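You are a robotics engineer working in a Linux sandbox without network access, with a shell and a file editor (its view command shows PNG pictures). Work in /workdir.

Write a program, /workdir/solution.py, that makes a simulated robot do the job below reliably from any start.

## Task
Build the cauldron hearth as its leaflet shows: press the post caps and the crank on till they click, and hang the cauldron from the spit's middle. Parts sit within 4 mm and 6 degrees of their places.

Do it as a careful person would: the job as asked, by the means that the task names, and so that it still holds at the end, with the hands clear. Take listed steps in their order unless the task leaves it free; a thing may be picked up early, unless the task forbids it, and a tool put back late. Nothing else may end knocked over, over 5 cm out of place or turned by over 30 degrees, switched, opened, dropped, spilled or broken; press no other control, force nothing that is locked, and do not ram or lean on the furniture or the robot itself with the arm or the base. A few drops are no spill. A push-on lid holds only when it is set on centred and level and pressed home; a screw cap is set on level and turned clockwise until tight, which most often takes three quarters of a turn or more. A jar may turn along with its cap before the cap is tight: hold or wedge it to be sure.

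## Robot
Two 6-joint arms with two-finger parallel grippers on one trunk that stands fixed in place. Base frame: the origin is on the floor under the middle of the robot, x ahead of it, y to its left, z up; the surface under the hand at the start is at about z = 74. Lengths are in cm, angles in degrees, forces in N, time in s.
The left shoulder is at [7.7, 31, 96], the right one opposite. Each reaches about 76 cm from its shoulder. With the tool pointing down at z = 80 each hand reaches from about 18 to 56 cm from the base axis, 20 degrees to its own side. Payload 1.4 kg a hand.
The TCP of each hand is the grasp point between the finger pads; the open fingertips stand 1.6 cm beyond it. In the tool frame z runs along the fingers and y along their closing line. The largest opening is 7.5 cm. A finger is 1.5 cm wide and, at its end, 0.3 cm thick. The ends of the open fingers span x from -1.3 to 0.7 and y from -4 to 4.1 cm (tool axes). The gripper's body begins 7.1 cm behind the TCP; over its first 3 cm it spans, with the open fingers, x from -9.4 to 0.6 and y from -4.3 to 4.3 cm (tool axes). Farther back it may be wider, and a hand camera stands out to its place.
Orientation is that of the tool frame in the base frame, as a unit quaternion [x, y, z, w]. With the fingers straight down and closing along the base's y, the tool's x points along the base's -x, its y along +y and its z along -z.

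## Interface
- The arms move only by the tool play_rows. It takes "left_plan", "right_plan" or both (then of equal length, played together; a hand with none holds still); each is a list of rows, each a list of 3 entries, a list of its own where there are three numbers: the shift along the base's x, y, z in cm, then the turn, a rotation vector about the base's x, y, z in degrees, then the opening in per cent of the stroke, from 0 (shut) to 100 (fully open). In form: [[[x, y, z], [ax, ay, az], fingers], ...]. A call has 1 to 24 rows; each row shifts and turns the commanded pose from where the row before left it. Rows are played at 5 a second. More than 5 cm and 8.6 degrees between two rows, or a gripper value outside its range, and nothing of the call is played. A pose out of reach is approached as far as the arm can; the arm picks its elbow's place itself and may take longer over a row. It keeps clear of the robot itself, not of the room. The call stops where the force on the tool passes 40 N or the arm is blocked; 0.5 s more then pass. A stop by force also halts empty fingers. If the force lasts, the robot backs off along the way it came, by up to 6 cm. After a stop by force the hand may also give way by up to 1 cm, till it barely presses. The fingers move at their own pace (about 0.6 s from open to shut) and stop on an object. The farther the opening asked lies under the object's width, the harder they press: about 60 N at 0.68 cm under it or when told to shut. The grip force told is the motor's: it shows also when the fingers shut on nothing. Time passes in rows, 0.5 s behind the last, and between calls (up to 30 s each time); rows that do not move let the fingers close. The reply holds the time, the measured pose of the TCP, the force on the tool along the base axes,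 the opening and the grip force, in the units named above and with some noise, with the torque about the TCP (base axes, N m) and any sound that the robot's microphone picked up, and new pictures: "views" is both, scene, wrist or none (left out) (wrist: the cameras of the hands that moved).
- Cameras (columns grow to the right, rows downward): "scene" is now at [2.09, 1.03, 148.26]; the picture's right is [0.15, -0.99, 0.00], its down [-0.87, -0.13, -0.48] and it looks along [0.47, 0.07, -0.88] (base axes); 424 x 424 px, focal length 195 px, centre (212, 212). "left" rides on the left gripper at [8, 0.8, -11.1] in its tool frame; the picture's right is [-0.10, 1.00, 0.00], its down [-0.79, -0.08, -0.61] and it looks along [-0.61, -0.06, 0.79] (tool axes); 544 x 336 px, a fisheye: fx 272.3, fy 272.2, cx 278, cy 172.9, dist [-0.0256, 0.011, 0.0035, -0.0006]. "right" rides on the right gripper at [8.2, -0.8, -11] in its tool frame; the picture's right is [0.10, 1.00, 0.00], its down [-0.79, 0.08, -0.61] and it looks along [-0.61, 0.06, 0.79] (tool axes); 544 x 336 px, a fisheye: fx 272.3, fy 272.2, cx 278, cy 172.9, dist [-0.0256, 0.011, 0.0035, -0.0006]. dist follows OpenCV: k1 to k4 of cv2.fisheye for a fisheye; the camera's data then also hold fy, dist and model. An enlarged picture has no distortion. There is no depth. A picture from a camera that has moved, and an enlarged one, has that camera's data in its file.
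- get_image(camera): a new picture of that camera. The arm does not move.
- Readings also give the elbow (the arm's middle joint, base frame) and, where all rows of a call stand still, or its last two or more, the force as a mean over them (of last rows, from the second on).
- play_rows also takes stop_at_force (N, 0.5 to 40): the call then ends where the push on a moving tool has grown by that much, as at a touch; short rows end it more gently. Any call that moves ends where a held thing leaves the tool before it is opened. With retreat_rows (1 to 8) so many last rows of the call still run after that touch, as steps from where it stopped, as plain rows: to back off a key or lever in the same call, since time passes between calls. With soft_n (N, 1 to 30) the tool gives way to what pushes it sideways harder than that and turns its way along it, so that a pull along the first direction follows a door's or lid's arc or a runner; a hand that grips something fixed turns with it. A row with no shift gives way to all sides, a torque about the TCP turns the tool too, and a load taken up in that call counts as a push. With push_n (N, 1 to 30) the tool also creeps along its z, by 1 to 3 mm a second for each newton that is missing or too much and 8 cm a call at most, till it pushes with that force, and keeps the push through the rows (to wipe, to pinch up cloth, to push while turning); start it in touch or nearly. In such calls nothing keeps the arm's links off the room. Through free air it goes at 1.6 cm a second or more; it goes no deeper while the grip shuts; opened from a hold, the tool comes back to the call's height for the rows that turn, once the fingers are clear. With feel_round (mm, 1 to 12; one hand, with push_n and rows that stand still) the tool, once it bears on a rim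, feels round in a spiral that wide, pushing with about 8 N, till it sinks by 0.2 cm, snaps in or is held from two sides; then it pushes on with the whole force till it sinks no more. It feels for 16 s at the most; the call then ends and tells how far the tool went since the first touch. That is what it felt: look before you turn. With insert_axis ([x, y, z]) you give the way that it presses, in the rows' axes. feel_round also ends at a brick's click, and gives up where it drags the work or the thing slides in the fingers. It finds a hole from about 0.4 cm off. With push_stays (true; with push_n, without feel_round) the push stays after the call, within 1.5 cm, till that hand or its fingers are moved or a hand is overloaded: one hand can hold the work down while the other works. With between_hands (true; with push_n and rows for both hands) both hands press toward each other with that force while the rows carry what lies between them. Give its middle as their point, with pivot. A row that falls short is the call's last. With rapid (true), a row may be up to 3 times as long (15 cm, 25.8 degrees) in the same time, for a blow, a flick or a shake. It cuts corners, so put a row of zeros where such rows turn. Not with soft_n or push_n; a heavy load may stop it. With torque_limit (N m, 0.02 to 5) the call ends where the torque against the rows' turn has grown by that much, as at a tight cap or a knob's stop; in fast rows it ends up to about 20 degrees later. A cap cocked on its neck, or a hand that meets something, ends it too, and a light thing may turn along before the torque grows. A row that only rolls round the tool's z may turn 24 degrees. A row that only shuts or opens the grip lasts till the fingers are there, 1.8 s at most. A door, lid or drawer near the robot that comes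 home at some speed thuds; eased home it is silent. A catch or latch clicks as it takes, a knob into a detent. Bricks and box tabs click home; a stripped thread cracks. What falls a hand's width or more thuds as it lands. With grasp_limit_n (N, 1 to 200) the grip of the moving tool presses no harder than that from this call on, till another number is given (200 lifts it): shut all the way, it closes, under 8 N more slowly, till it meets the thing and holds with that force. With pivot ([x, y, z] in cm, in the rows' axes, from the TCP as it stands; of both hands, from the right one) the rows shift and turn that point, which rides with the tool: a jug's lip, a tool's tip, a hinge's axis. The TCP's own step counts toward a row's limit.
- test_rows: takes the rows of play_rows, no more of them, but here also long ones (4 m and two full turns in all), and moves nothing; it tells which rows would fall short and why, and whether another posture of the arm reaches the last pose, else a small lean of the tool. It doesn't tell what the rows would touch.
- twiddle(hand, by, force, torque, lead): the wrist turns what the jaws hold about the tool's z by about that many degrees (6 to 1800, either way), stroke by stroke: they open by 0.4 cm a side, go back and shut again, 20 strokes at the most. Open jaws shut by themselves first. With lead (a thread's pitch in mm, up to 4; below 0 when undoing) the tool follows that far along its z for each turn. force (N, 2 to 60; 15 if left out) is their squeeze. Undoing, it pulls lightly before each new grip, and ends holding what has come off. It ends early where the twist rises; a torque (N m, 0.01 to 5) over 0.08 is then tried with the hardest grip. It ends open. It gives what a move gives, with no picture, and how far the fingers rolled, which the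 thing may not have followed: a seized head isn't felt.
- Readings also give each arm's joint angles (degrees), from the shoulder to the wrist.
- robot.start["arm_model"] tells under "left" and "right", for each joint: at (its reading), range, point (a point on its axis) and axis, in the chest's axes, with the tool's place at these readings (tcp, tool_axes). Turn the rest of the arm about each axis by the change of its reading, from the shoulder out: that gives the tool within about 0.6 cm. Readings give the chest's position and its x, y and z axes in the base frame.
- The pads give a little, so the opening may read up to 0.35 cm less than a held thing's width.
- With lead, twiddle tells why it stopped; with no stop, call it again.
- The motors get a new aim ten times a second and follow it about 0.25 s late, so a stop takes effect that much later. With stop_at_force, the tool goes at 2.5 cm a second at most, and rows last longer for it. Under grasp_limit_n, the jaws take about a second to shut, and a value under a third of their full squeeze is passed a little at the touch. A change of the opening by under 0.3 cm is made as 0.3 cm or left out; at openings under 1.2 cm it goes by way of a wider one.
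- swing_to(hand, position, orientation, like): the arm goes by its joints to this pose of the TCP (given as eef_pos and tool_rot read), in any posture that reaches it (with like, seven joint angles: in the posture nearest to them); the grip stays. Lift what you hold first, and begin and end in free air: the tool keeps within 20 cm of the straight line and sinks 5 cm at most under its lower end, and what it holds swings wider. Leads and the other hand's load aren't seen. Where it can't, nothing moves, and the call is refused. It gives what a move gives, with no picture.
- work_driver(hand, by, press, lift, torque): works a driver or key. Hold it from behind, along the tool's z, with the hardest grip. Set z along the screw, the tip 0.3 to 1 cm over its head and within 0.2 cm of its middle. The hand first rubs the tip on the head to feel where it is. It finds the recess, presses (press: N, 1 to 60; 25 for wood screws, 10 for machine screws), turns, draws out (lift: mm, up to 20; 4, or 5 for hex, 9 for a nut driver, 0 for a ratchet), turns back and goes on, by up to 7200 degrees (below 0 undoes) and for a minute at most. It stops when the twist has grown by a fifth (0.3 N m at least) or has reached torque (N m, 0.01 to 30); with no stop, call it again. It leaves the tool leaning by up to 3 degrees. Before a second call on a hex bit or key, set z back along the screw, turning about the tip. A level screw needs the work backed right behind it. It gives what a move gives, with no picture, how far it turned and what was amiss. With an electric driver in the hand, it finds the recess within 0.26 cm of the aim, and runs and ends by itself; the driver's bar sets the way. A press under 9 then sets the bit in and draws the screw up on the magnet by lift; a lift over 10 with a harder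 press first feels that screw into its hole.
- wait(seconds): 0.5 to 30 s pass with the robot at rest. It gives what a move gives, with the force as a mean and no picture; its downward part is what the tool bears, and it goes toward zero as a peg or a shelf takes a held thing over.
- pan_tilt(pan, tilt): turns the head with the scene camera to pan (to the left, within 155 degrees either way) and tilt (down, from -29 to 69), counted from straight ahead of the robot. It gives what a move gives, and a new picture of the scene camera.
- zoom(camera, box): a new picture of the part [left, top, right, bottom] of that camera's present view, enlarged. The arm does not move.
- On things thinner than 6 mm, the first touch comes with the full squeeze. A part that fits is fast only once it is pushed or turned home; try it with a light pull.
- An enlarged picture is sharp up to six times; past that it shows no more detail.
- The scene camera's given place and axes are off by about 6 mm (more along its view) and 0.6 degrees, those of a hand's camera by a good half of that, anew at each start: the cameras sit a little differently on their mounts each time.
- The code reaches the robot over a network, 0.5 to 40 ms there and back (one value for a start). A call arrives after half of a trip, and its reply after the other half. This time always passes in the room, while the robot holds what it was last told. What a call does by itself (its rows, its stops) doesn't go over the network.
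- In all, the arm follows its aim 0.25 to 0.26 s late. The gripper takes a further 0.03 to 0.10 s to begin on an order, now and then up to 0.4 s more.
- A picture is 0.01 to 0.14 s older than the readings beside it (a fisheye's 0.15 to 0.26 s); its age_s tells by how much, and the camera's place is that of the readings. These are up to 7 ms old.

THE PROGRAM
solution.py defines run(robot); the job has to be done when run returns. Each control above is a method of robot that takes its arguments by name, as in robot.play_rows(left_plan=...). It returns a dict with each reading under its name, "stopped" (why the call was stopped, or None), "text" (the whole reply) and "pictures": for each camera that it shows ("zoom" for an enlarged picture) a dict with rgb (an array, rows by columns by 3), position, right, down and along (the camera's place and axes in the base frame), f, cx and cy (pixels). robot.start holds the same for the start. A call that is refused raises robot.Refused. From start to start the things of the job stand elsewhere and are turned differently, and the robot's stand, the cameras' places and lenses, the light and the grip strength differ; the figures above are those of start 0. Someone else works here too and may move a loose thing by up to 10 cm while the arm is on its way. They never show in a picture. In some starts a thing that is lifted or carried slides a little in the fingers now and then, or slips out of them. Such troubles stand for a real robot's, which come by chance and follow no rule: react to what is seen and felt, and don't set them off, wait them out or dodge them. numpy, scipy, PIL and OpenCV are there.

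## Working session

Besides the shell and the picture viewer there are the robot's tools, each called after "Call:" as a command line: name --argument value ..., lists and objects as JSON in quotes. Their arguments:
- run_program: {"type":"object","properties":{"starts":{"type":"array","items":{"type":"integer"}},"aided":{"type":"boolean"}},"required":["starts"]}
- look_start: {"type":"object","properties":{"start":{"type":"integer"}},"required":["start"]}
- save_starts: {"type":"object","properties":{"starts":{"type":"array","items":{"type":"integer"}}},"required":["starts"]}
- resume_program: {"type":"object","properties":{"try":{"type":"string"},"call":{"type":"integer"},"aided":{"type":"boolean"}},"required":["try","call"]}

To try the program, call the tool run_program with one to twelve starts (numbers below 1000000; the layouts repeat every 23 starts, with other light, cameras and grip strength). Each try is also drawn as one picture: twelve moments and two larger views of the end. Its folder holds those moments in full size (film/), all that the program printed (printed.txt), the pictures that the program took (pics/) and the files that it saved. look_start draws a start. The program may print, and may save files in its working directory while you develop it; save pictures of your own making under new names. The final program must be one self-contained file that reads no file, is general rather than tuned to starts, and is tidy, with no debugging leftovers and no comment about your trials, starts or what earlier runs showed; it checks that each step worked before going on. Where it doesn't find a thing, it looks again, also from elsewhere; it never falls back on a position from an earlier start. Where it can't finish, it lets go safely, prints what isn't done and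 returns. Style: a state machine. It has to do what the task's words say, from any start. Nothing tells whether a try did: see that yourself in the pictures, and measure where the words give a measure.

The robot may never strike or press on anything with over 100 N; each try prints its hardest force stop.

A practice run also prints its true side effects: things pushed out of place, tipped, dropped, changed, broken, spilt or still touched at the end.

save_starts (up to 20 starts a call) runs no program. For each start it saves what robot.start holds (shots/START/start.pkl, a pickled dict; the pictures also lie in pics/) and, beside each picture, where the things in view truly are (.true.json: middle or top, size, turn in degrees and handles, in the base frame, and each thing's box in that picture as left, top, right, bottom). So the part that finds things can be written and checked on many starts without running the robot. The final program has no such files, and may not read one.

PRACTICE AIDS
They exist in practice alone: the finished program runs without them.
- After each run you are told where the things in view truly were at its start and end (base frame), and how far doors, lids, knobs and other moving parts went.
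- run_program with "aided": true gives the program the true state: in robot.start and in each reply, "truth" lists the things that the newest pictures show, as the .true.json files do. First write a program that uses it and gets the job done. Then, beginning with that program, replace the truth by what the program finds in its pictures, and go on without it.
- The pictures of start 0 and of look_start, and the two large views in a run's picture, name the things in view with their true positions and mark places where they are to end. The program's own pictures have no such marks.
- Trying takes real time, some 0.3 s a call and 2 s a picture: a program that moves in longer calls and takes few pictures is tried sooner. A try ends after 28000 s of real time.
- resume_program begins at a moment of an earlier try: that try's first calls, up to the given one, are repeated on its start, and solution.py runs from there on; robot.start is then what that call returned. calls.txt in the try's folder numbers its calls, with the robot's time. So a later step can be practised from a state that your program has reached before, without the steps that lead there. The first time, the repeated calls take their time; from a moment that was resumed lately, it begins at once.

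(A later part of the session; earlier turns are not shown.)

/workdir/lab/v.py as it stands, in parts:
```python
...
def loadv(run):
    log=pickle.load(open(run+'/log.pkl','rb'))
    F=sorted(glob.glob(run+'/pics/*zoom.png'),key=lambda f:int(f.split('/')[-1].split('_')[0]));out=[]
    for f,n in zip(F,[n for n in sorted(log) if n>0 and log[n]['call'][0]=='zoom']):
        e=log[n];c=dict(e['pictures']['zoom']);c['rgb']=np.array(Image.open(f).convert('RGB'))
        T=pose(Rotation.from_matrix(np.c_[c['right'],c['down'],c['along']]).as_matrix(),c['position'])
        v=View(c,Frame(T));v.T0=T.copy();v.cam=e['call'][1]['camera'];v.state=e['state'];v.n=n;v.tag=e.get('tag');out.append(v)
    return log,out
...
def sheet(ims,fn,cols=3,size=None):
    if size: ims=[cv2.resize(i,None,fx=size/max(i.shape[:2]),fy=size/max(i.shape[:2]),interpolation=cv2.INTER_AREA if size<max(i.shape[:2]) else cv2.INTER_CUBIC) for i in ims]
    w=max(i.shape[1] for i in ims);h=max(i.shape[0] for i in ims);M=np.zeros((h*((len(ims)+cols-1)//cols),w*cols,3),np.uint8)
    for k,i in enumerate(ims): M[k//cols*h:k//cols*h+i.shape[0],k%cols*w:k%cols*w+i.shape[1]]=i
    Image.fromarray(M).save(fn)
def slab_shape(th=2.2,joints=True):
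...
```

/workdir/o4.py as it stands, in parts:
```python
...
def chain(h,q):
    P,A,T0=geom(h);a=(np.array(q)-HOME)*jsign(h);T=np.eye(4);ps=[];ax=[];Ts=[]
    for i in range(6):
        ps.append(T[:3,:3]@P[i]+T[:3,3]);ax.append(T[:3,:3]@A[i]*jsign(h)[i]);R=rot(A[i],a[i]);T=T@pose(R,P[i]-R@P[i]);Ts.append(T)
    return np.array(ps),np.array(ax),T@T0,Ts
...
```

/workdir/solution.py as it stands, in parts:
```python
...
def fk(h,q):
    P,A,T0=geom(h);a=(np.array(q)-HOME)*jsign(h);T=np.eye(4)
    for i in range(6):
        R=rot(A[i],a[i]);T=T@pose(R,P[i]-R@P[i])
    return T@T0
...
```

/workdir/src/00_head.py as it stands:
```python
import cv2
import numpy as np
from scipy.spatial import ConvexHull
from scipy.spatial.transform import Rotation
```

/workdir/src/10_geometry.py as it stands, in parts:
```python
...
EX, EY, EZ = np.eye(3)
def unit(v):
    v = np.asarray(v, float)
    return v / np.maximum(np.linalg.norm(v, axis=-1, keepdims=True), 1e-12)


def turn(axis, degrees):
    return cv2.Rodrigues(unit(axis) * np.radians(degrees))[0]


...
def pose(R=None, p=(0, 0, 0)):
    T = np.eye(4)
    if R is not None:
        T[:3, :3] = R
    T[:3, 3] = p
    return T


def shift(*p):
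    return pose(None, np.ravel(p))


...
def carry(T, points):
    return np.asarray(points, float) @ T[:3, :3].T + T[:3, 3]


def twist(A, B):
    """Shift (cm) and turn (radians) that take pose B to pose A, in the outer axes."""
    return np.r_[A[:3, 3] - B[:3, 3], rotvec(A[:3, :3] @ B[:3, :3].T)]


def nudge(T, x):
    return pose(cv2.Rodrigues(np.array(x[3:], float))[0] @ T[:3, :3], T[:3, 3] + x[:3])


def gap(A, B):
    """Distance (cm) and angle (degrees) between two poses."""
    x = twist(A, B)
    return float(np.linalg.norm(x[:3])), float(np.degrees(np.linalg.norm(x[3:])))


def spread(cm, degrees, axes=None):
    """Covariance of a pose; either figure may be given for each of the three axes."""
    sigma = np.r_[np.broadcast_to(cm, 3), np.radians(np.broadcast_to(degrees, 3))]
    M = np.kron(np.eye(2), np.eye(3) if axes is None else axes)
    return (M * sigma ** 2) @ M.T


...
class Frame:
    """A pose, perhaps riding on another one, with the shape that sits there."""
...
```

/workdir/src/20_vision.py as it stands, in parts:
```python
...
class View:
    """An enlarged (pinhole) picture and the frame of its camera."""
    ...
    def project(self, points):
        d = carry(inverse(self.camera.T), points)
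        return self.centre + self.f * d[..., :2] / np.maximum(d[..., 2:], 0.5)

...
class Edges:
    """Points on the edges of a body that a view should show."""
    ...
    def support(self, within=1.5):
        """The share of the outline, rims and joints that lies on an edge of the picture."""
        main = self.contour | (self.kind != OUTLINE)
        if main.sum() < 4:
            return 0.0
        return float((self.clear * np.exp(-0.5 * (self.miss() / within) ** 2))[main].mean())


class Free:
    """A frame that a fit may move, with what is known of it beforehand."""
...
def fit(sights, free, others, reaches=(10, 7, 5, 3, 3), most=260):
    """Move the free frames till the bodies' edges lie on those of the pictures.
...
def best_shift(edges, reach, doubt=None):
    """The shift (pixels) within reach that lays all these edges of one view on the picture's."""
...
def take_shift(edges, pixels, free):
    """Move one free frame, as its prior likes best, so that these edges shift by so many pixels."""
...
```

```bash
cd /workdir
cat > src/40_kinematics.py <<'EOF'
# ---------------------------------------------------------------- kinematics

DOWN = np.diag([-1.0, 1.0, -1.0])
WRIST = np.array([-4.4, 0.0, -16.63])
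UPPER_ARM, FOREARM, WRIST_LINK = 26.4, np.array([24.5, 0.0, 6.0]), 7.4
SQUARE = np.array([0.0, 0.0, 90.0, 90.0, 90.0, 0.0])
LOWEST = np.array([-148.0, -88.0, 2.0, -88.0, 2.0, -118.0])
HIGHEST = np.array([173.0, 118.0, 175.0, 88.0, 178.0, 118.0])


def aim(yaw=0.0, pitch=0.0, roll=0.0):
    """A tool that points down, pitched away from the robot and turned about the vertical."""
    return turn(EZ, yaw) @ turn(EY, -pitch) @ turn(EX, roll) @ DOWN


class Chain:
    """Forward and inverse kinematics of one arm; side is 1 for the left one, -1 for the right."""

    def __init__(self, side):
        self.foot = np.array([6.0, 30.0 * side, 96.0])
        self.sense = np.array([-side, 1, 1, 1, side, side], float)

    def links(self, q):
        """A point on each joint's axis, the axes, and the pose of the TCP."""
        a = (q - SQUARE) * self.sense
        R, p, points, axes = np.eye(3), self.foot, [], []
        steps = (2 * EX, UPPER_ARM * EZ, FOREARM, -WRIST_LINK * EZ, 0 * EZ, -DOWN @ WRIST)
        for axis, degrees, step in zip((EZ, EY, EY, EY, EX, EZ), a, steps):
            points.append(p)
            axes.append(R @ axis)
            R = R @ cv2.Rodrigues(axis * np.radians(degrees))[0]
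            p = p + R @ step
        return np.array(points), np.array(axes) * self.sense[:, None], pose(R @ DOWN, p)

    def forward(self, q):
        return self.links(q)[2]

    def inverse(self, T):
        """Joint angles for a pose or a stack of poses; not a number where out of reach."""
        R = T[..., :3, :3]
        w = T[..., :3, 3] + R @ WRIST - self.foot
        swing = np.arctan2(w[..., 1], w[..., 0])
        c, s = np.cos(swing)[..., None], np.sin(swing)[..., None]
        M = R @ DOWN
        out, side, up = c * M[..., 0, :] + s * M[..., 1, :], c * M[..., 1, :] - s * M[..., 0, :], M[..., 2, :]
        pitch = np.arctan2(out[..., 2], up[..., 2])
        lean = np.arcsin(np.clip(-side[..., 2], -1, 1))
        roll = np.arctan2(side[..., 0], side[..., 1])
        x = np.hypot(w[..., 0], w[..., 1]) - 2 + WRIST_LINK * np.sin(pitch)
        z = w[..., 2] + WRIST_LINK * np.cos(pitch)
        lower = np.linalg.norm(FOREARM)
        cosine = (x * x + z * z - UPPER_ARM ** 2 - lower ** 2) / (2 * UPPER_ARM * lower)
        bend = np.arccos(np.where(np.abs(cosine) < 1, cosine, np.nan))
        shoulder = np.arctan2(x, z) - np.arctan2(lower * np.sin(bend), UPPER_ARM + lower * cosine)
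        elbow = bend - np.arctan2(FOREARM[0], FOREARM[2])
        a = np.stack([swing, shoulder, elbow, pitch - shoulder - elbow, lean, roll], -1)
        q = SQUARE + self.sense * np.degrees(a)
        q[..., 3] = (q[..., 3] + 180) % 360 - 180
        return q


def leeway(q):
    """How far (degrees) a posture keeps from the joints' ends and from a stretched elbow."""
    room = np.minimum(q - LOWEST, HIGHEST - q)
    room[..., 2] = np.minimum(room[..., 2], (q[..., 2] - 27) / 2)
    return np.nan_to_num(room.min(-1), nan=-99.0)


class Calibration:
    """What lies between an arm's readings and the truth, learnt from its camera's views of the slab.

    The unknowns: joint offsets (6), sag under the hand's weight (6), the foot's place and tilt (6)
    and the camera's seat on the hand (6)."""

    PLAY = np.radians([0.13, 0.08, 0.08, 0.14, 0.14, 0.14])

    def __init__(self, chain, mount):
        self.chain, self.seat = chain, mount
        self.x, self.views = np.zeros(24), []
        self.prior = block_diag(np.diag(np.radians([1.5, 1.5, 1.5, 3, 3, 4]) ** 2),
                                np.diag(np.radians([0.01, 0.2, 0.2, 0.4, 0.4, 0.3]) ** 2),
                                spread(0.8, (0.15, 0.15, 0.01)), spread(0.3, 0.4))
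        self.covariance = self.prior.copy()

    @property
    def mount(self):
        return nudge(self.seat, self.x[18:])

    def loads(self, q):
        points, axes, T = self.chain.links(q)
        lever = np.cross(carry(T, (-3, 0, -8)) - points, -EZ)
        return (lever * axes).sum(1) / (10, 30, 30, 10, 10, 10)

    def errors(self, q):
        return np.degrees(self.x[:6] + self.x[6:12] * self.loads(q))

    def stand(self):
        foot = shift(self.chain.foot)
        return nudge(foot, self.x[12:18]) @ inverse(foot)

    def truth(self, q):
        return self.stand() @ self.chain.forward(q + self.errors(q))

    def posture(self, T):
        """The readings at which the hand truly has this pose (or these poses, less exactly)."""
        q = self.chain.inverse(inverse(self.stand()) @ T)
        if q.ndim > 1 or np.isnan(q).any():
            return q - np.degrees(self.x[:6])
        return q - self.errors(q - np.degrees(self.x[:6]))

    def jacobian(self, q, point):
        """How a frame at this point of the hand moves with each unknown, and the play's covariance."""
        points, axes, T = self.chain.links(q + self.errors(q))
        joints = np.c_[np.cross(axes, point - points), axes].T
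        foot = np.eye(6)
        foot[:3, 3:] = np.cross(np.eye(3), point - self.chain.foot).T
        play = (joints * self.PLAY ** 2) @ joints.T + spread(0.03, 0.04)
        return np.c_[joints, joints * self.loads(q), foot, np.kron(np.eye(2), T[:3, :3])], play

    def doubt(self, q):
        """Covariance of the hand's true pose in this posture."""
        J, play = self.jacobian(q, self.truth(q)[:3, 3])
        return J[:, :18] @ self.covariance[:18, :18] @ J[:, :18].T + play

    def learn(self, q, camera, covariance):
        """Take in one measured pose of the camera."""
        self.views.append((q, camera, covariance))
        for _ in range(3 if len(self.views) < 4 else 1):
            H = np.linalg.inv(self.prior)
            b = -H @ self.x
            for posture, seen, noise in self.views:
                J, play = self.jacobian(posture, seen[:3, 3])
                miss = twist(seen, self.truth(posture) @ self.mount)
                W = np.linalg.inv(noise + play)
                if len(self.views) > 4:
                    W = W / (1 + miss @ W @ miss / 25)
                H, b = H + J.T @ W @ J, b + J.T @ W @ miss
            self.covariance = np.linalg.inv(H)
            self.x = self.x + self.covariance @ b


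EOF
sed -i 's/^from scipy.spatial import ConvexHull/from scipy.linalg import block_diag\nfrom scipy.spatial import ConvexHull/' src/00_head.py
cat > lab/lab2.py <<'EOF'
import pickle,time
np.set_printoptions(precision=2,suppress=True,linewidth=170)
SIDE={'left':1,'right':-1}
def campose(c): return pose(Rotation.from_matrix(np.c_[c['right'],c['down'],c['along']]).as_matrix(),c['position'])
def read(r,h): return pose(Rotation.from_quat(r[h+'_tool_rot']).as_matrix(),r[h+'_eef_pos'])
class Lab:
    def __init__(s,robot,S):
        s.robot=robot;s.n=0;s.log={};s.state=dict(robot.start);s.op={'left':100,'right':100};s.tag=None
        s.ch={h:Chain(SIDE[h]) for h in SIDE}
        s.cal={h:Calibration(s.ch[h],inverse(read(robot.start,h))@campose(robot.start['pictures'][h])) for h in SIDE}
        s.slab=Frame(shift(*S,77.1),shape=slab_shape());s.S=np.array([*S,77.1])
    def call(s,name,**kw):
        r=getattr(s.robot,name)(**kw);s.n+=1
        s.state.update({k:v for k,v in r.items() if k!='pictures'})
        d=dict(r);d['pictures']={k:{a:b for a,b in v.items() if a!='rgb'} for k,v in r.get('pictures',{}).items()}
        d['state']={k:v for k,v in s.state.items() if k not in('pictures','arm_model','text')};d['call']=(name,kw);d['tag']=s.tag;s.log[s.n]=d
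        return r
    def save(s):
        for e in s.log.values():
            st=e['state']
            for h in SIDE:
                st[h+'_true']=s.cal[h].truth(s.ch[h].inverse(read(st,h)));st[h+'_mount']=s.cal[h].mount;st[h+'_seat']=s.cal[h].seat
        pickle.dump(s.log,open('log.pkl','wb'))
    def q(s,h): return s.ch[h].inverse(read(s.state,h))
    def T(s,h): return s.cal[h].truth(s.q(h))
    def rows(s,h,Ts,hold=0,**kw):
        rows=[];P=read(s.state,h)
        for T in Ts:
            x=twist(T,P);P=T;rows.append([x[:3].tolist(),np.degrees(x[3:]).tolist(),s.op[h]])
        rows+=[[[0,0,0],[0,0,0],s.op[h]]]*hold
        for i in range(0,len(rows),24):
            r=s.call('play_rows',**{h+'_plan':rows[i:i+24]},**kw)
            if r['stopped']: print('STOP',s.tag,r['stopped']);break
        if 'out of reach' in r['text']: print([l for l in r['text'].split('\n') if 'reach' in l])
        return r
    def go(s,h,T,op=None,step=3.,hold=2,line=False,**kw):
        if op is not None: s.op[h]=op
        q0,q1=s.q(h),s.cal[h].posture(T)
        if leeway(q1)<-3: print('UNREACHABLE',s.tag,T[:3,3],q1);return None
        A,B=s.ch[h].forward(q0),s.ch[h].forward(q1);d,a=gap(A,B)
        n=int(max(1,np.ceil(d/step),np.ceil(max(a,np.abs(q1-q0).max())/(5.5 if not line else 2*step))))
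        x=twist(B,A)
        return s.rows(h,[nudge(A,x*t) if line else s.ch[h].forward(q0+(q1-q0)*t) for t in np.arange(1,n+1)/n],hold,**kw)
    def grip(s,h,op,**kw): s.op[h]=op;return s.rows(h,[],4,**kw)
    def zoom(s,c,box): return s.call('zoom',camera=c,box=[int(b) for b in box])['pictures']['zoom']
    def at(s,c,p,half):
        if c=='scene':
            k=s.scene;d=carry(inverse(campose(k)),p);u=np.clip(np.array([k['cx'],k['cy']])+k['f']*d[:2]/d[2],half,424-half)
        else:
            d=carry(inverse(s.T(c)@s.cal[c].mount),p);r=np.hypot(*d[:2]);u=np.array([278,173])+272.3*np.arctan2(r,d[2])*d[:2]/r
            u=np.clip(u,half,np.array([544,336])-half)
        return s.zoom(c,[u[0]-half,u[1]-half,u[0]+half,u[1]+half])
    def head(s,pan,tilt): s.scene=s.call('pan_tilt',pan=pan,tilt=tilt)['pictures']['scene']
    def park(s,h): s.go(h,pose(aim(20*SIDE[h]),[26,42*SIDE[h],99]))
    def cal1(s,h):
        C=s.cal[h];q=s.q(h);v=View(s.zoom(h,[140,0,416,230]),Frame(s.T(h)@C.mount));T0=v.camera.T;best=None
        for rz in ((0,-3,3) if len(C.views)<2 else (0,)):
            v.camera.T=T0@pose(turn(EZ,rz));fr=Free(v.camera,spread(1,4),T0)
            for reach in (60,9): e=[Edges(v,s.slab,[])];take_shift(e,best_shift(e,reach),fr)
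            e=fit([(v,s.slab)],[fr],[],(12,9,7,5,3,2),600)
            if best is None or e[0].support()>best[0]: best=(e[0].support(),v.camera.T,fr.covariance)
        x=twist(best[1]@inverse(C.mount),T0@inverse(C.mount));print('cal',h,'%.2f'%best[0],x[:3],np.degrees(x[3:]))
        if best[0]>.55: C.learn(q,best[1],best[2]*.5)
    def calibrate(s,h):
        k=SIDE[h];s.tag='cal'
        s.go(h,pose(aim(-20*k),[28,s.S[1]+10*k,98]))
        for yaw,pitch,roll,d in ((-20,0,0,27),(-70,10,10,24),(25,15,0,22),(-30,30,-15,26),(-25,-10,15,22)):
            R=aim(yaw*k,pitch,roll*k);s.go(h,s.viewpose(h,R,s.S,d));s.cal1(h)
    def viewpose(s,h,R,p,d): return pose(R,np.array(p)-R@(np.array([8,0,-11.1])+d*unit([-.42,0,.9])))
EOF
cat > lab/e3.py <<'EOF'
def run(robot):
    L=Lab(robot,(43.3,2))
    for h in SIDE: L.park(h)
    L.head(0,55);L.tag='scene';L.at('scene',L.S,36)
    for p in ((45,25,78),(30,25,78),(45,-22,78),(30,-22,78),(60,8,85),(60,-8,85),(45,45,76)): L.at('scene',p,36)
    shots={'left':[('post',(51.1,29,89),[(0,40,17,45),(50,50,17,45),(-50,45,17,45)]),('postfoot',(51.1,32,76),[(-30,60,25,35)]),
        ('cauldron',(50.3,20,80),[(0,60,21,85),(-40,55,21,85),(25,65,21,85),(0,0,27,60)]),('cap',(30.6,21.6,76),[(0,0,19,35),(-60,30,19,35),(50,35,19,35)]),
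        ('flame',(35.6,22.6,76.5),[(0,0,19,45),(40,45,19,45)]),('ring',(37.7,45,74.7),[(0,-10,19,60),(40,45,19,60)]),('log',(29.5,11.5,75.6),[(0,0,19,50),(-70,30,19,50)])],
      'right':[('gears',(50.3,-19,77),[(0,20,20,70),(70,45,20,70),(-50,45,20,70)]),('crank',(42.2,-19,75.7),[(0,-10,19,50),(80,45,19,50),(-50,45,19,50)]),
        ('spit',(45,-28,76.5),[(90,0,21,95),(-60,35,21,95)]),('spit',(34,-28,76.5),[(90,0,21,95),(-60,35,21,95)]),('toad',(34.5,-16.6,77.4),[(0,0,20,50),(0,50,20,50),(70,50,20,50)]),('pumpkin',(24.5,-4.6,76.3),[(40,0,20,50),(60,45,20,50)])]}
    for h in SIDE:
        L.calibrate(h);L.tag='fingers'
        L.go(h,pose(aim(-20*SIDE[h]),[30,20*SIDE[h],97]))
        for op in (100,70,40,10,100): L.grip(h,op);L.zoom(h,[90,70,466,336]);L.zoom(h,[190,90,370,220])
        for name,p,views in shots[h]:
            L.tag=name
            for yaw,pitch,d,half in views:
                T=L.viewpose(h,aim(yaw,pitch),p,d);U=shift(0,0,max(0,95-T[2,3]))@T
                if leeway(L.cal[h].posture(T))<1: print('skip',name,yaw,pitch,L.cal[h].posture(T));continue
                while leeway(L.cal[h].posture(U))<1: U=shift(-1,0,-.3)@U
                L.go(h,U);L.go(h,T,line=True);L.at(h,p,half);L.go(h,U,line=True,hold=0)
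        L.park(h)
    L.save()
EOF
cat > mk.sh <<'EOF'
#!/bin/bash
cd /workdir; (cat src/00_head.py src/10_geometry.py src/20_vision.py src/40_kinematics.py; sed -n '/^def slab_shape/,$p' lab/v.py; cat lab/lab2.py lab/$1.py) > solution.py; python3 -m py_compile solution.py
EOF
chmod +x mk.sh; ./mk.sh e3; python3 - <<'EOF'
import sys;sys.path.insert(0,'/workdir')
from solution import *
from lab.base import fk
for s,h in((1,'left'),(-1,'right')):
    q=np.array([10,30,70,40,70,25.]);c=Chain(s);print(np.abs(c.forward(q)-fk(h,q)).max(),c.inverse(c.forward(q)))
EOF
```

```text
2.3092638912203256e-14 [10. 30. 70. 40. 70. 25.]
2.3092638912203256e-14 [10. 30. 70. 40. 70. 25.]
```

Call:
run_program --starts '[7]'

```text
start 7: the program ran to its end; ended at 325 s after 199 calls; force stops 0; side effects: none; picture: runs/006_start7/film.png
truly, at the start (base frame, cm): flame light middle [35.6, 22.6, 76.8], turned -166.0 degrees; fire ring middle [37.7, 45.0, 74.7], turned 137.0 degrees; forked post middle [51.1, 32.0, 83.0], turned -90.0 degrees; forked post middle [51.1, 26.2, 83.0], turned 0.0 degrees; spit bar middle [39.8, -28.0, 76.5], turned -90.0 degrees; big spit gear middle [50.3, -21.9, 77.4], turned 180.0 degrees; little spit gear middle [50.3, -16.4, 76.6], turned 180.0 degrees; hook cauldron middle [50.3, 20.0, 79.9], turned -70.0 degrees; fire log middle [29.5, 11.5, 75.6], turned 178.0 degrees; fire log middle [29.5, 2.0, 75.6], turned 178.0 degrees; fire log middle [29.5, -7.5, 75.6], turned 178.0 degrees; little pumpkin middle [24.5, -4.6, 76.3], turned 178.0 degrees; little toadstool middle [34.5, -16.6, 77.4], turned -143.0 degrees; post cap middle [30.6, 21.6, 76.0], turned -85.0 degrees; spit crank middle [42.2, -19.0, 75.7], turned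 0.0 degrees; hearth slab middle [43.3, 2.0, 77.2], turned -90.0 degrees
truly, at the end (base frame, cm): flame light middle [35.6, 22.6, 76.8], turned -166.0 degrees; fire ring middle [37.7, 45.0, 74.7], turned 137.0 degrees; forked post middle [51.1, 32.0, 83.0], turned -90.0 degrees; forked post middle [51.1, 26.2, 83.0], turned 0.0 degrees; spit bar middle [39.8, -28.0, 76.5], turned -90.0 degrees; big spit gear middle [50.3, -21.9, 77.4], turned 180.0 degrees; little spit gear middle [50.3, -16.4, 76.6], turned 180.0 degrees; hook cauldron middle [50.3, 20.0, 79.9], turned -70.0 degrees; fire log middle [29.5, 11.5, 75.6], turned 178.0 degrees; fire log middle [29.5, 2.0, 75.6], turned 178.0 degrees; fire log middle [29.5, -7.5, 75.6], turned 178.0 degrees; little pumpkin middle [24.5, -4.6, 76.3], turned 178.0 degrees; little toadstool middle [34.5, -16.6, 77.4], turned -143.0 degrees; post cap middle [56.4, 34.4, 75.5], turned 12.0 degrees; post cap middle [28.0, 28.0, 76.0], turned -104.0 degrees; spit crank middle [42.2, -19.0, 75.7], turned 0.0 degrees
cal left 0.94 [ 0.23  0.19 -0.01] [ 2.12 -1.65 -5.04]
cal left 0.91 [ 0.13  0.32 -0.08] [ 0.34 -0.04  0.19]
cal left 0.91 [-0.26  0.23 -0.  ] [0.29 0.3  0.04]
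cal left 0.87 [-0.06  0.01  0.05] [ 0.05 -0.13 -0.17]
UNREACHABLE cal [42.51 -0.16 85.73] [41.22   nan   nan   nan 98.96 21.3 ]
cal left 0.88 [-0.03 -0.02  0.  ] [ 0.01 -0.02 -0.13]
UNREACHABLE cal [40.09  0.83 90.47] [40.23 65.1  21.64 93.26 90.   20.23]
cal right 0.77 [ 0.32 -0.32  0.15] [-1.44 -0.1   0.22]
cal right 0.90 [ 0.04  0.01 -0.04] [-0.13  0.24  0.13]
cal right 0.90 [-0.15 -0.14 -0.05] [ 0.09  0.42 -0.  ]
cal right 0.88 [-0.08 -0.07 -0.01] [-0.14 -0.01  0.38]
UNREACHABLE cal [42.51  4.16 85.73] [45.05   nan   nan   nan 99.81 20.5 ]
cal right 0.88 [-0.04  0.01 -0.01] [-0.07 -0.04  0.24]
["right hand out of reach, approached as far as the arm can: row 6 (row 6: the arm would meet the robot's body; short by 1.2 cm and 0.0 degrees)"]
["right hand out of reach, approached as far as the arm can: row 7 (row 7: the arm would meet the robot's body; short by 1.0 cm and 0.0 degrees)"]
```

```bash
cd /workdir; cat > o5.py <<'EOF'
from lab.v import *
log,V=loadv('runs/006_start7')
print([(i,v.tag) for i,v in enumerate(V) if v.tag not in('cal',)])
sheet([v.rgb for v in V if v.tag in('post','postfoot','cauldron','cap','flame','ring')],'v/a.png',4,400)
sheet([v.rgb for v in V if v.tag in('log','gears','crank','spit','toad','pumpkin')][1:],'v/b.png',4,400)
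EOF
python3 o5.py
```

```text
[(0, 'scene'), (1, 'scene'), (2, 'scene'), (3, 'scene'), (4, 'scene'), (5, 'scene'), (6, 'scene'), (7, 'scene'), (13, 'fingers'), (14, 'fingers'), (15, 'fingers'), (16, 'fingers'), (17, 'fingers'), (18, 'fingers'), (19, 'fingers'), (20, 'fingers'), (21, 'fingers'), (22, 'fingers'), (23, 'post'), (24, 'post'), (25, 'post'), (26, 'postfoot'), (27, 'cauldron'), (28, 'cauldron'), (29, 'cauldron'), (30, 'cauldron'), (31, 'cap'), (32, 'cap'), (33, 'cap'), (34, 'flame'), (35, 'flame'), (36, 'ring'), (37, 'ring'), (38, 'log'), (39, 'log'), (45, 'fingers'), (46, 'fingers'), (47, 'fingers'), (48, 'fingers'), (49, 'fingers'), (50, 'fingers'), (51, 'fingers'), (52, 'fingers'), (53, 'fingers'), (54, 'fingers'), (55, 'gears'), (56, 'gears'), (57, 'gears'), (58, 'crank'), (59, 'crank'), (60, 'crank'), (61, 'spit'), (62, 'spit'), (63, 'spit'), (64, 'spit'), (65, 'toad'), (66, 'toad'), (67, 'toad'), (68, 'pumpkin'), (69, 'pumpkin')]
```

View /workdir/v/b.png

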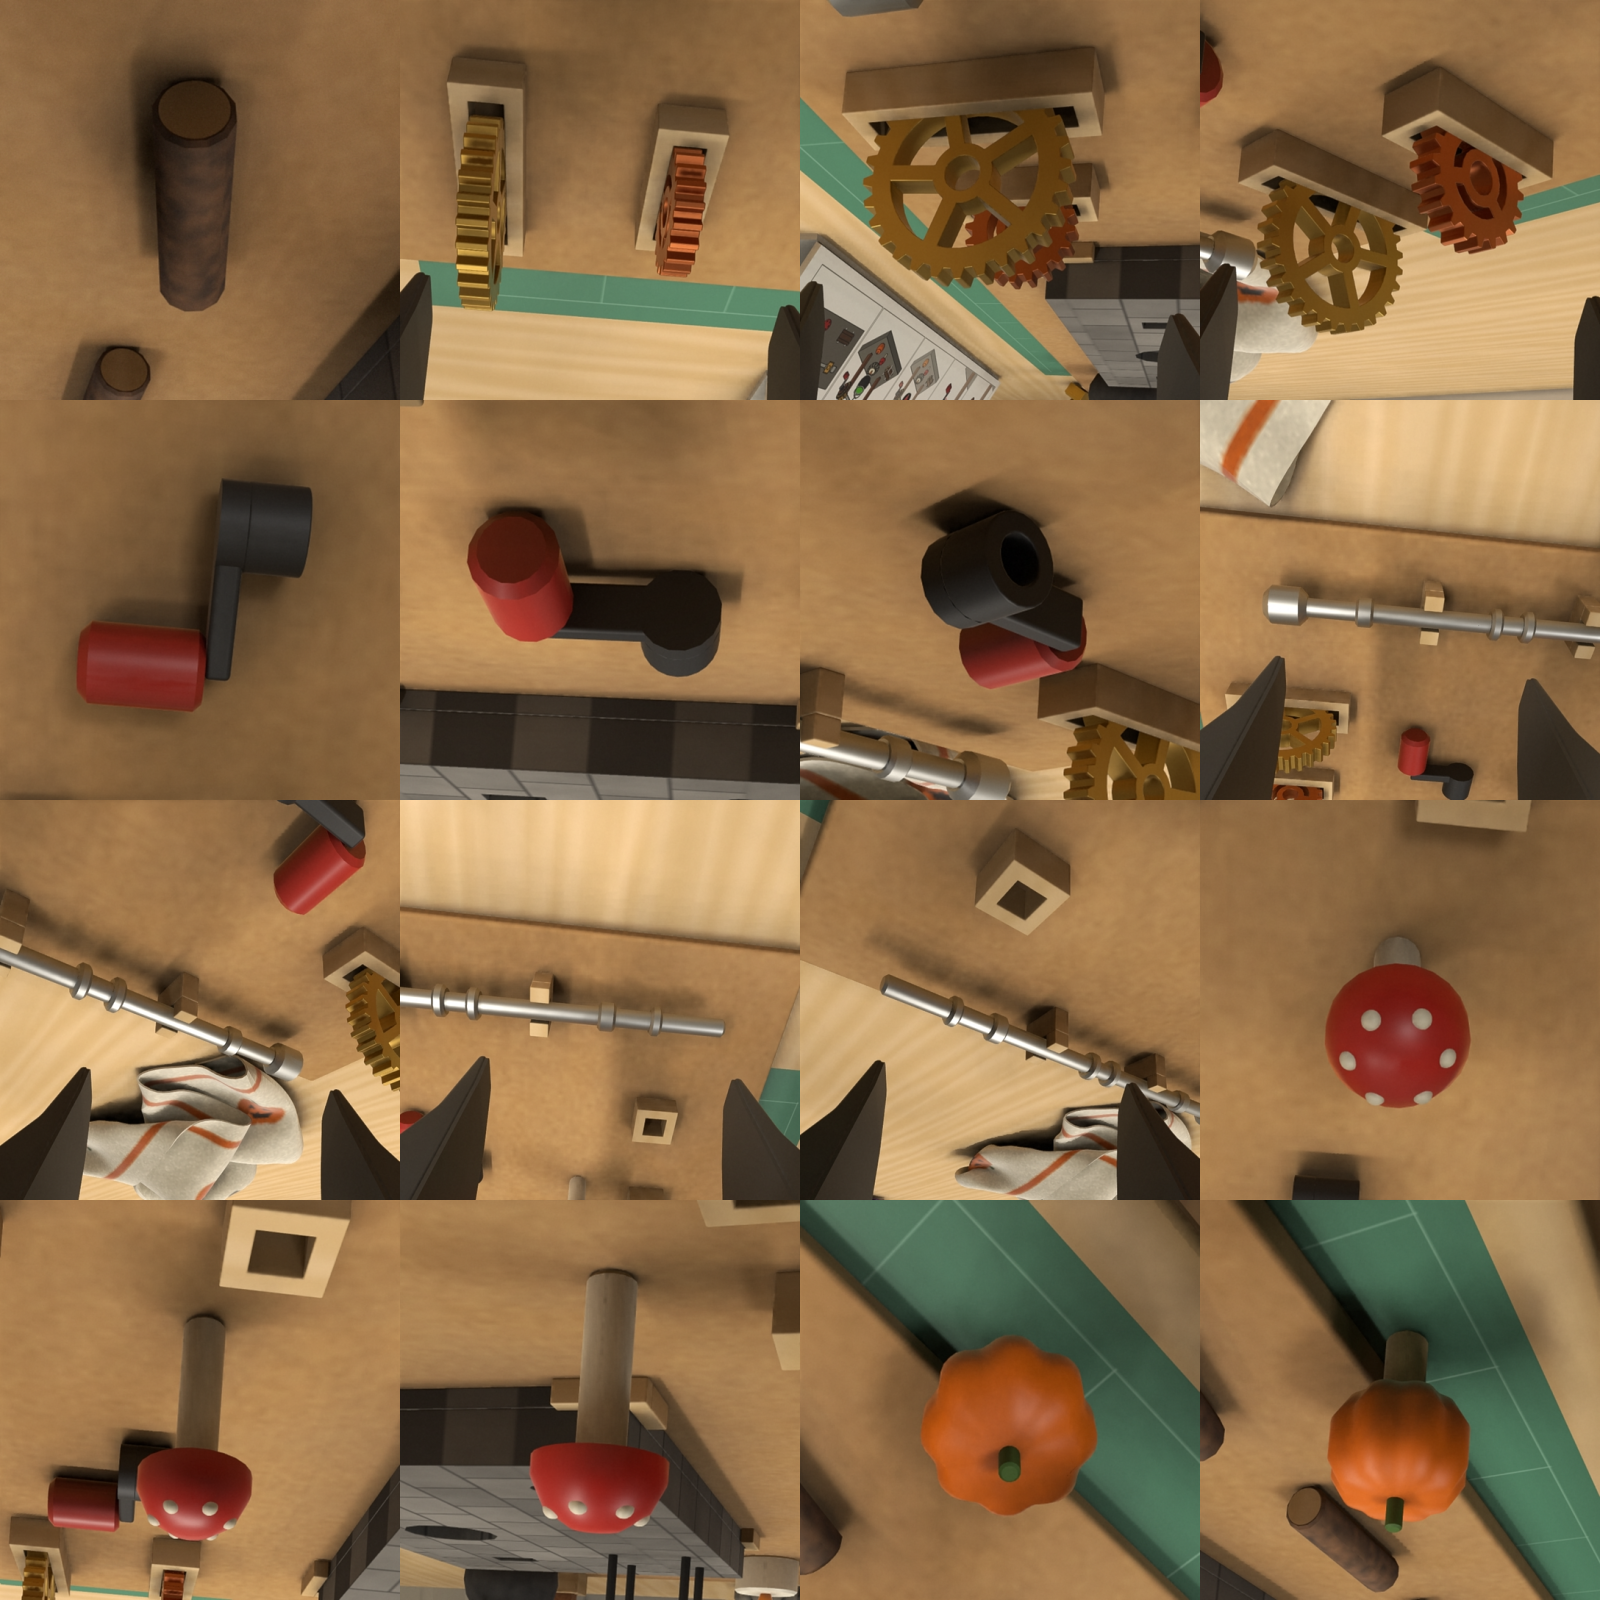

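View /workdir/v/a.png

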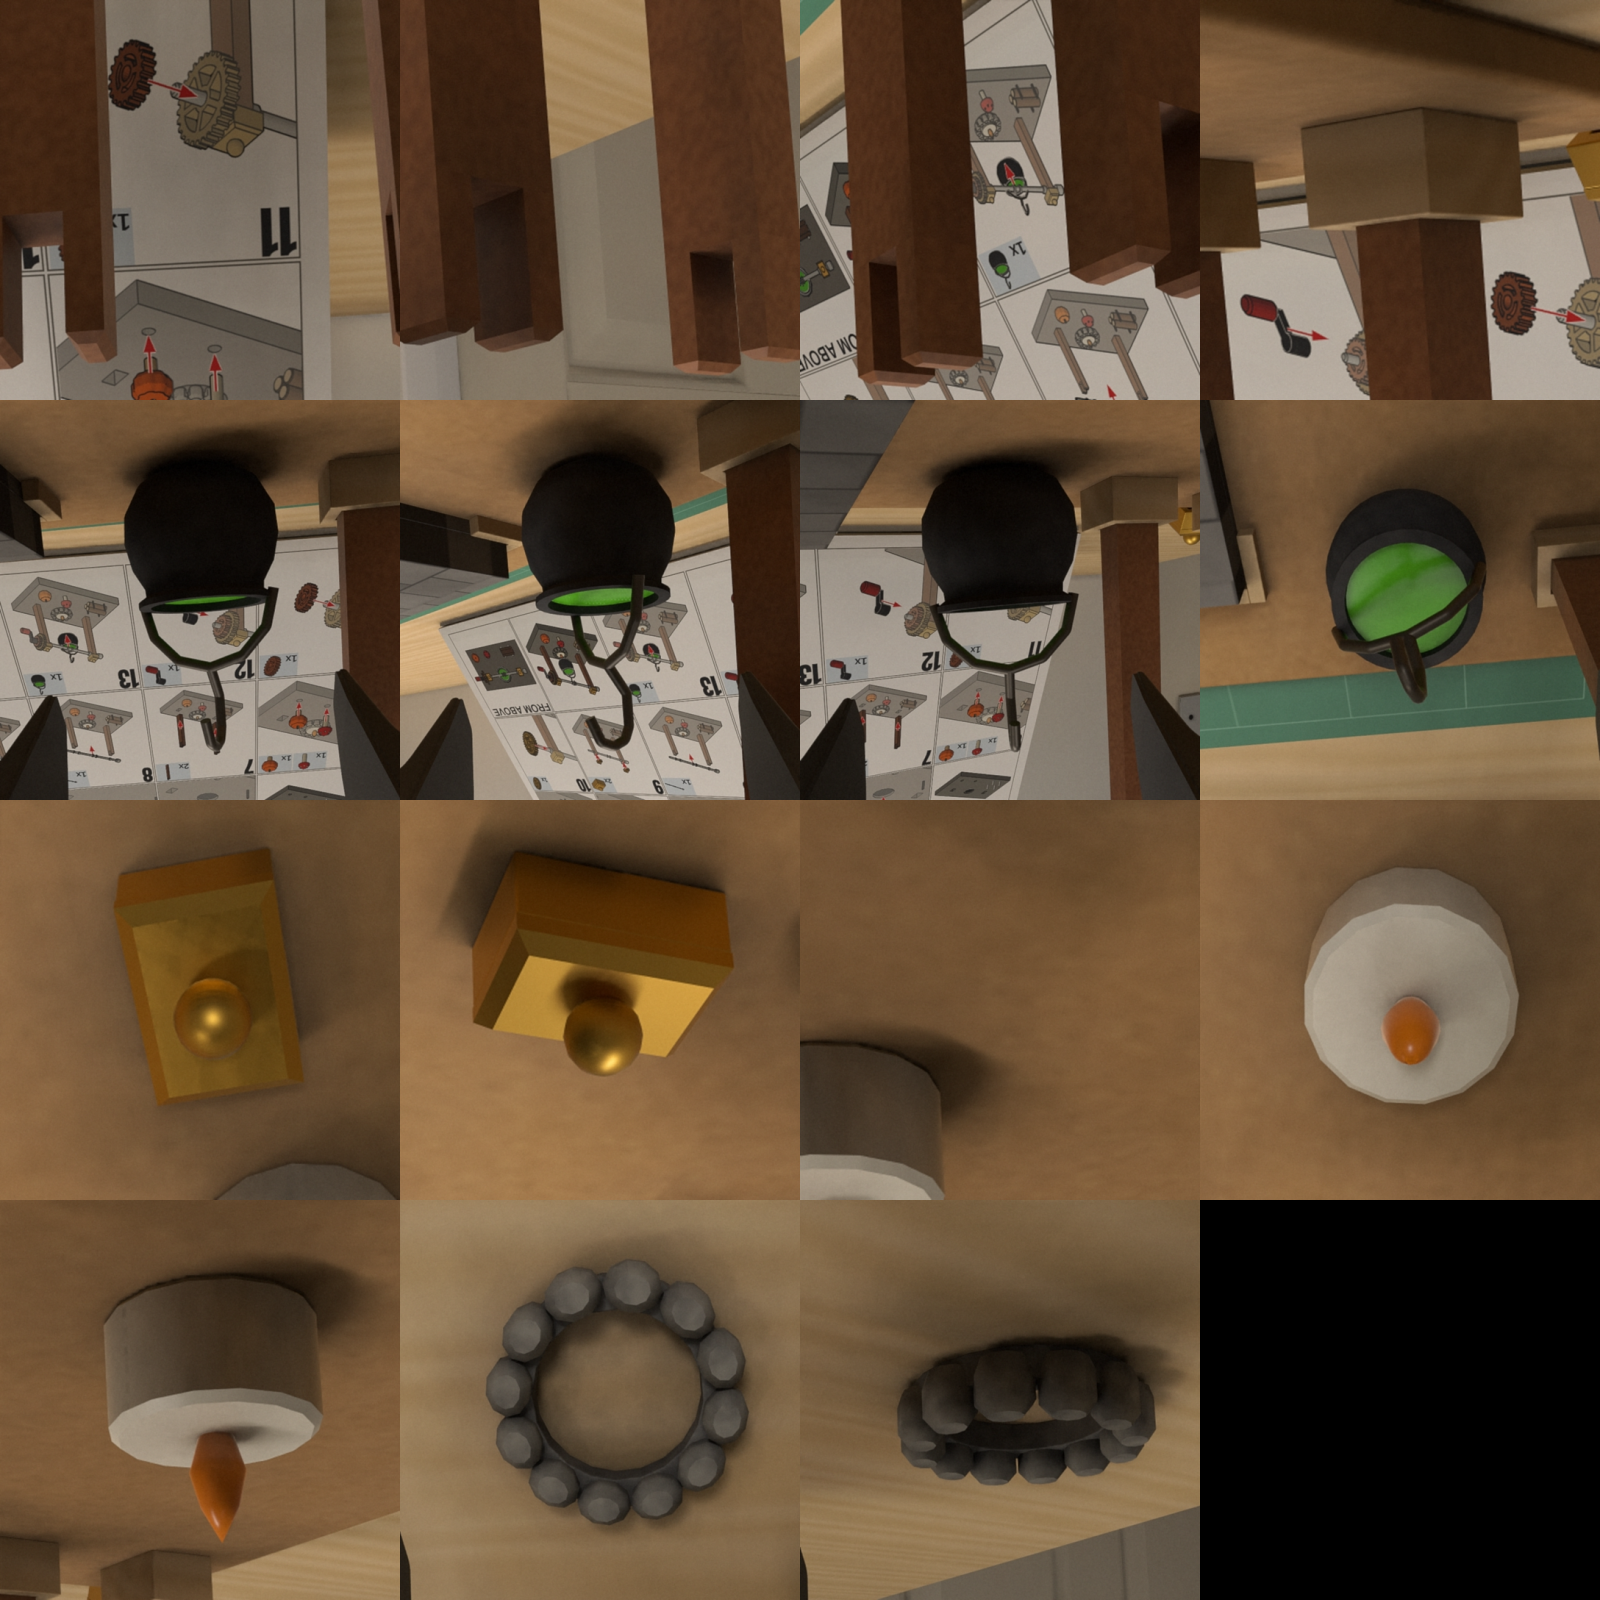

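```bash
cd /workdir
python3 - <<'EOF'
s=open('/workdir/lab/v.py').read()
s=s.replace("def slab_shape","""def loadt(run):
    log,V=loadv(run)
    for v in V:
        if v.cam!='scene': v.hand=Frame(v.state[v.cam+'_true'].copy());v.camera=Frame(v.state[v.cam+'_mount'].copy(),v.hand)
    return log,V
def rect(v,o,a,b,ra,rb,ppc,grid=1,title=''):
    o,a,b=map(lambda x:np.array(x,float),(o,a,b))
    us=ra[0]+(np.arange(int((ra[1]-ra[0])*ppc))+.5)/ppc;vs=rb[1]-(np.arange(int((rb[1]-rb[0])*ppc))+.5)/ppc
    uv=v.project(o+us[None,:,None]*a+vs[:,None,None]*b).astype(np.float32)
    im=cv2.remap((255*(v.rgb/255.)**.7).astype(np.uint8),uv,None,cv2.INTER_CUBIC);ov=im.copy()
    for u in np.arange(np.ceil(ra[0]/grid)*grid,ra[1],grid):
        x=int(round((u-ra[0])*ppc-.5));cv2.line(ov,(x,0),(x,im.shape[0]),(0,255,255));cv2.putText(im,'%g'%u,(x+1,10),0,.35,(255,255,255))
    for w in np.arange(np.ceil(rb[0]/grid)*grid,rb[1],grid):
        y=int(round((rb[1]-w)*ppc-.5));cv2.line(ov,(0,y),(im.shape[1],y),(0,255,255));cv2.putText(im,'%g'%w,(1,y-1),0,.35,(255,255,255))
    im=cv2.addWeighted(im,.72,ov,.28,0);cv2.putText(im,title,(20,25),0,.5,(255,255,0));return im
def facing(v,p): 
    d=np.array(p)-v.camera.T[:3,3];return unit(np.cross(d,EZ))
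def pack(ims,fn,W=1500):
    x=y=h=0;P=[]
    for i in ims:
        if x+i.shape[1]>W: x=0;y+=h;h=0
        P.append((x,y));x+=i.shape[1]+3;h=max(h,i.shape[0]+3)
    M=np.zeros((y+h,W,3),np.uint8)
    for (x,y),i in zip(P,ims): M[y:y+i.shape[0],x:x+i.shape[1]]=i
    Image.fromarray(M).save(fn)
def slab_shape""")
open('/workdir/lab/v.py','w').write(s)
EOF
cat > o6.py <<'EOF'
from lab.v import *
log,V=loadt('runs/006_start7');I=[]
c=(50.3,20,74.9);x=turn(EZ,-70)@EX;y=turn(EZ,-70)@EY
I.append(rect(V[29],c,x,EZ,(-3.5,3.5),(-.5,10.5),50,title='cauldron x'))
I.append(rect(V[28],c,y,EZ,(-2,2),(5.5,10.5),100,.5,title='hook y'))
for k,c,h,r in((67,(34.5,-16.6,74.9),5.5,1.8),(69,(24.5,-4.6,74),5.3,2.1),(35,(35.6,22.6,74.9),4.3,2.1)):
    I.append(rect(V[k],c,facing(V[k],c),EZ,(-r,r),(-.5,h),62,.5))
I.append(rect(V[61],(39.8,-28,76.5),EX,EY,(-3,12),(-1.5,1.5),98,.5,'spit'))
I.append(rect(V[63],(39.8,-28,76.5),EX,EY,(-12,3),(-1.5,1.5),98,.5,'spit'))
I.append(rect(V[58],(42.2,-19,75.7),EX,EY,(-2.6,2.6),(-2.5,2.5),75,.5,'crank'))
I.append(rect(V[56],(50.3,-22.3,77.4),EX,EZ,(-3,3),(-2.5,2.8),70,.5,'big'))
I.append(rect(V[57],(50.3,-16.0,76.65),EX,EZ,(-2.4,2.4),(-1.8,2.2),70,.5,'little'))
I.append(rect(V[36],(37.7,45,74.8),EX,EY,(-3.2,3.2),(-3.2,3.2),55,.5,'ring'))
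pack(I,'v/a.png',1520)
EOF
python3 o6.py
```

```text
(no output)
```

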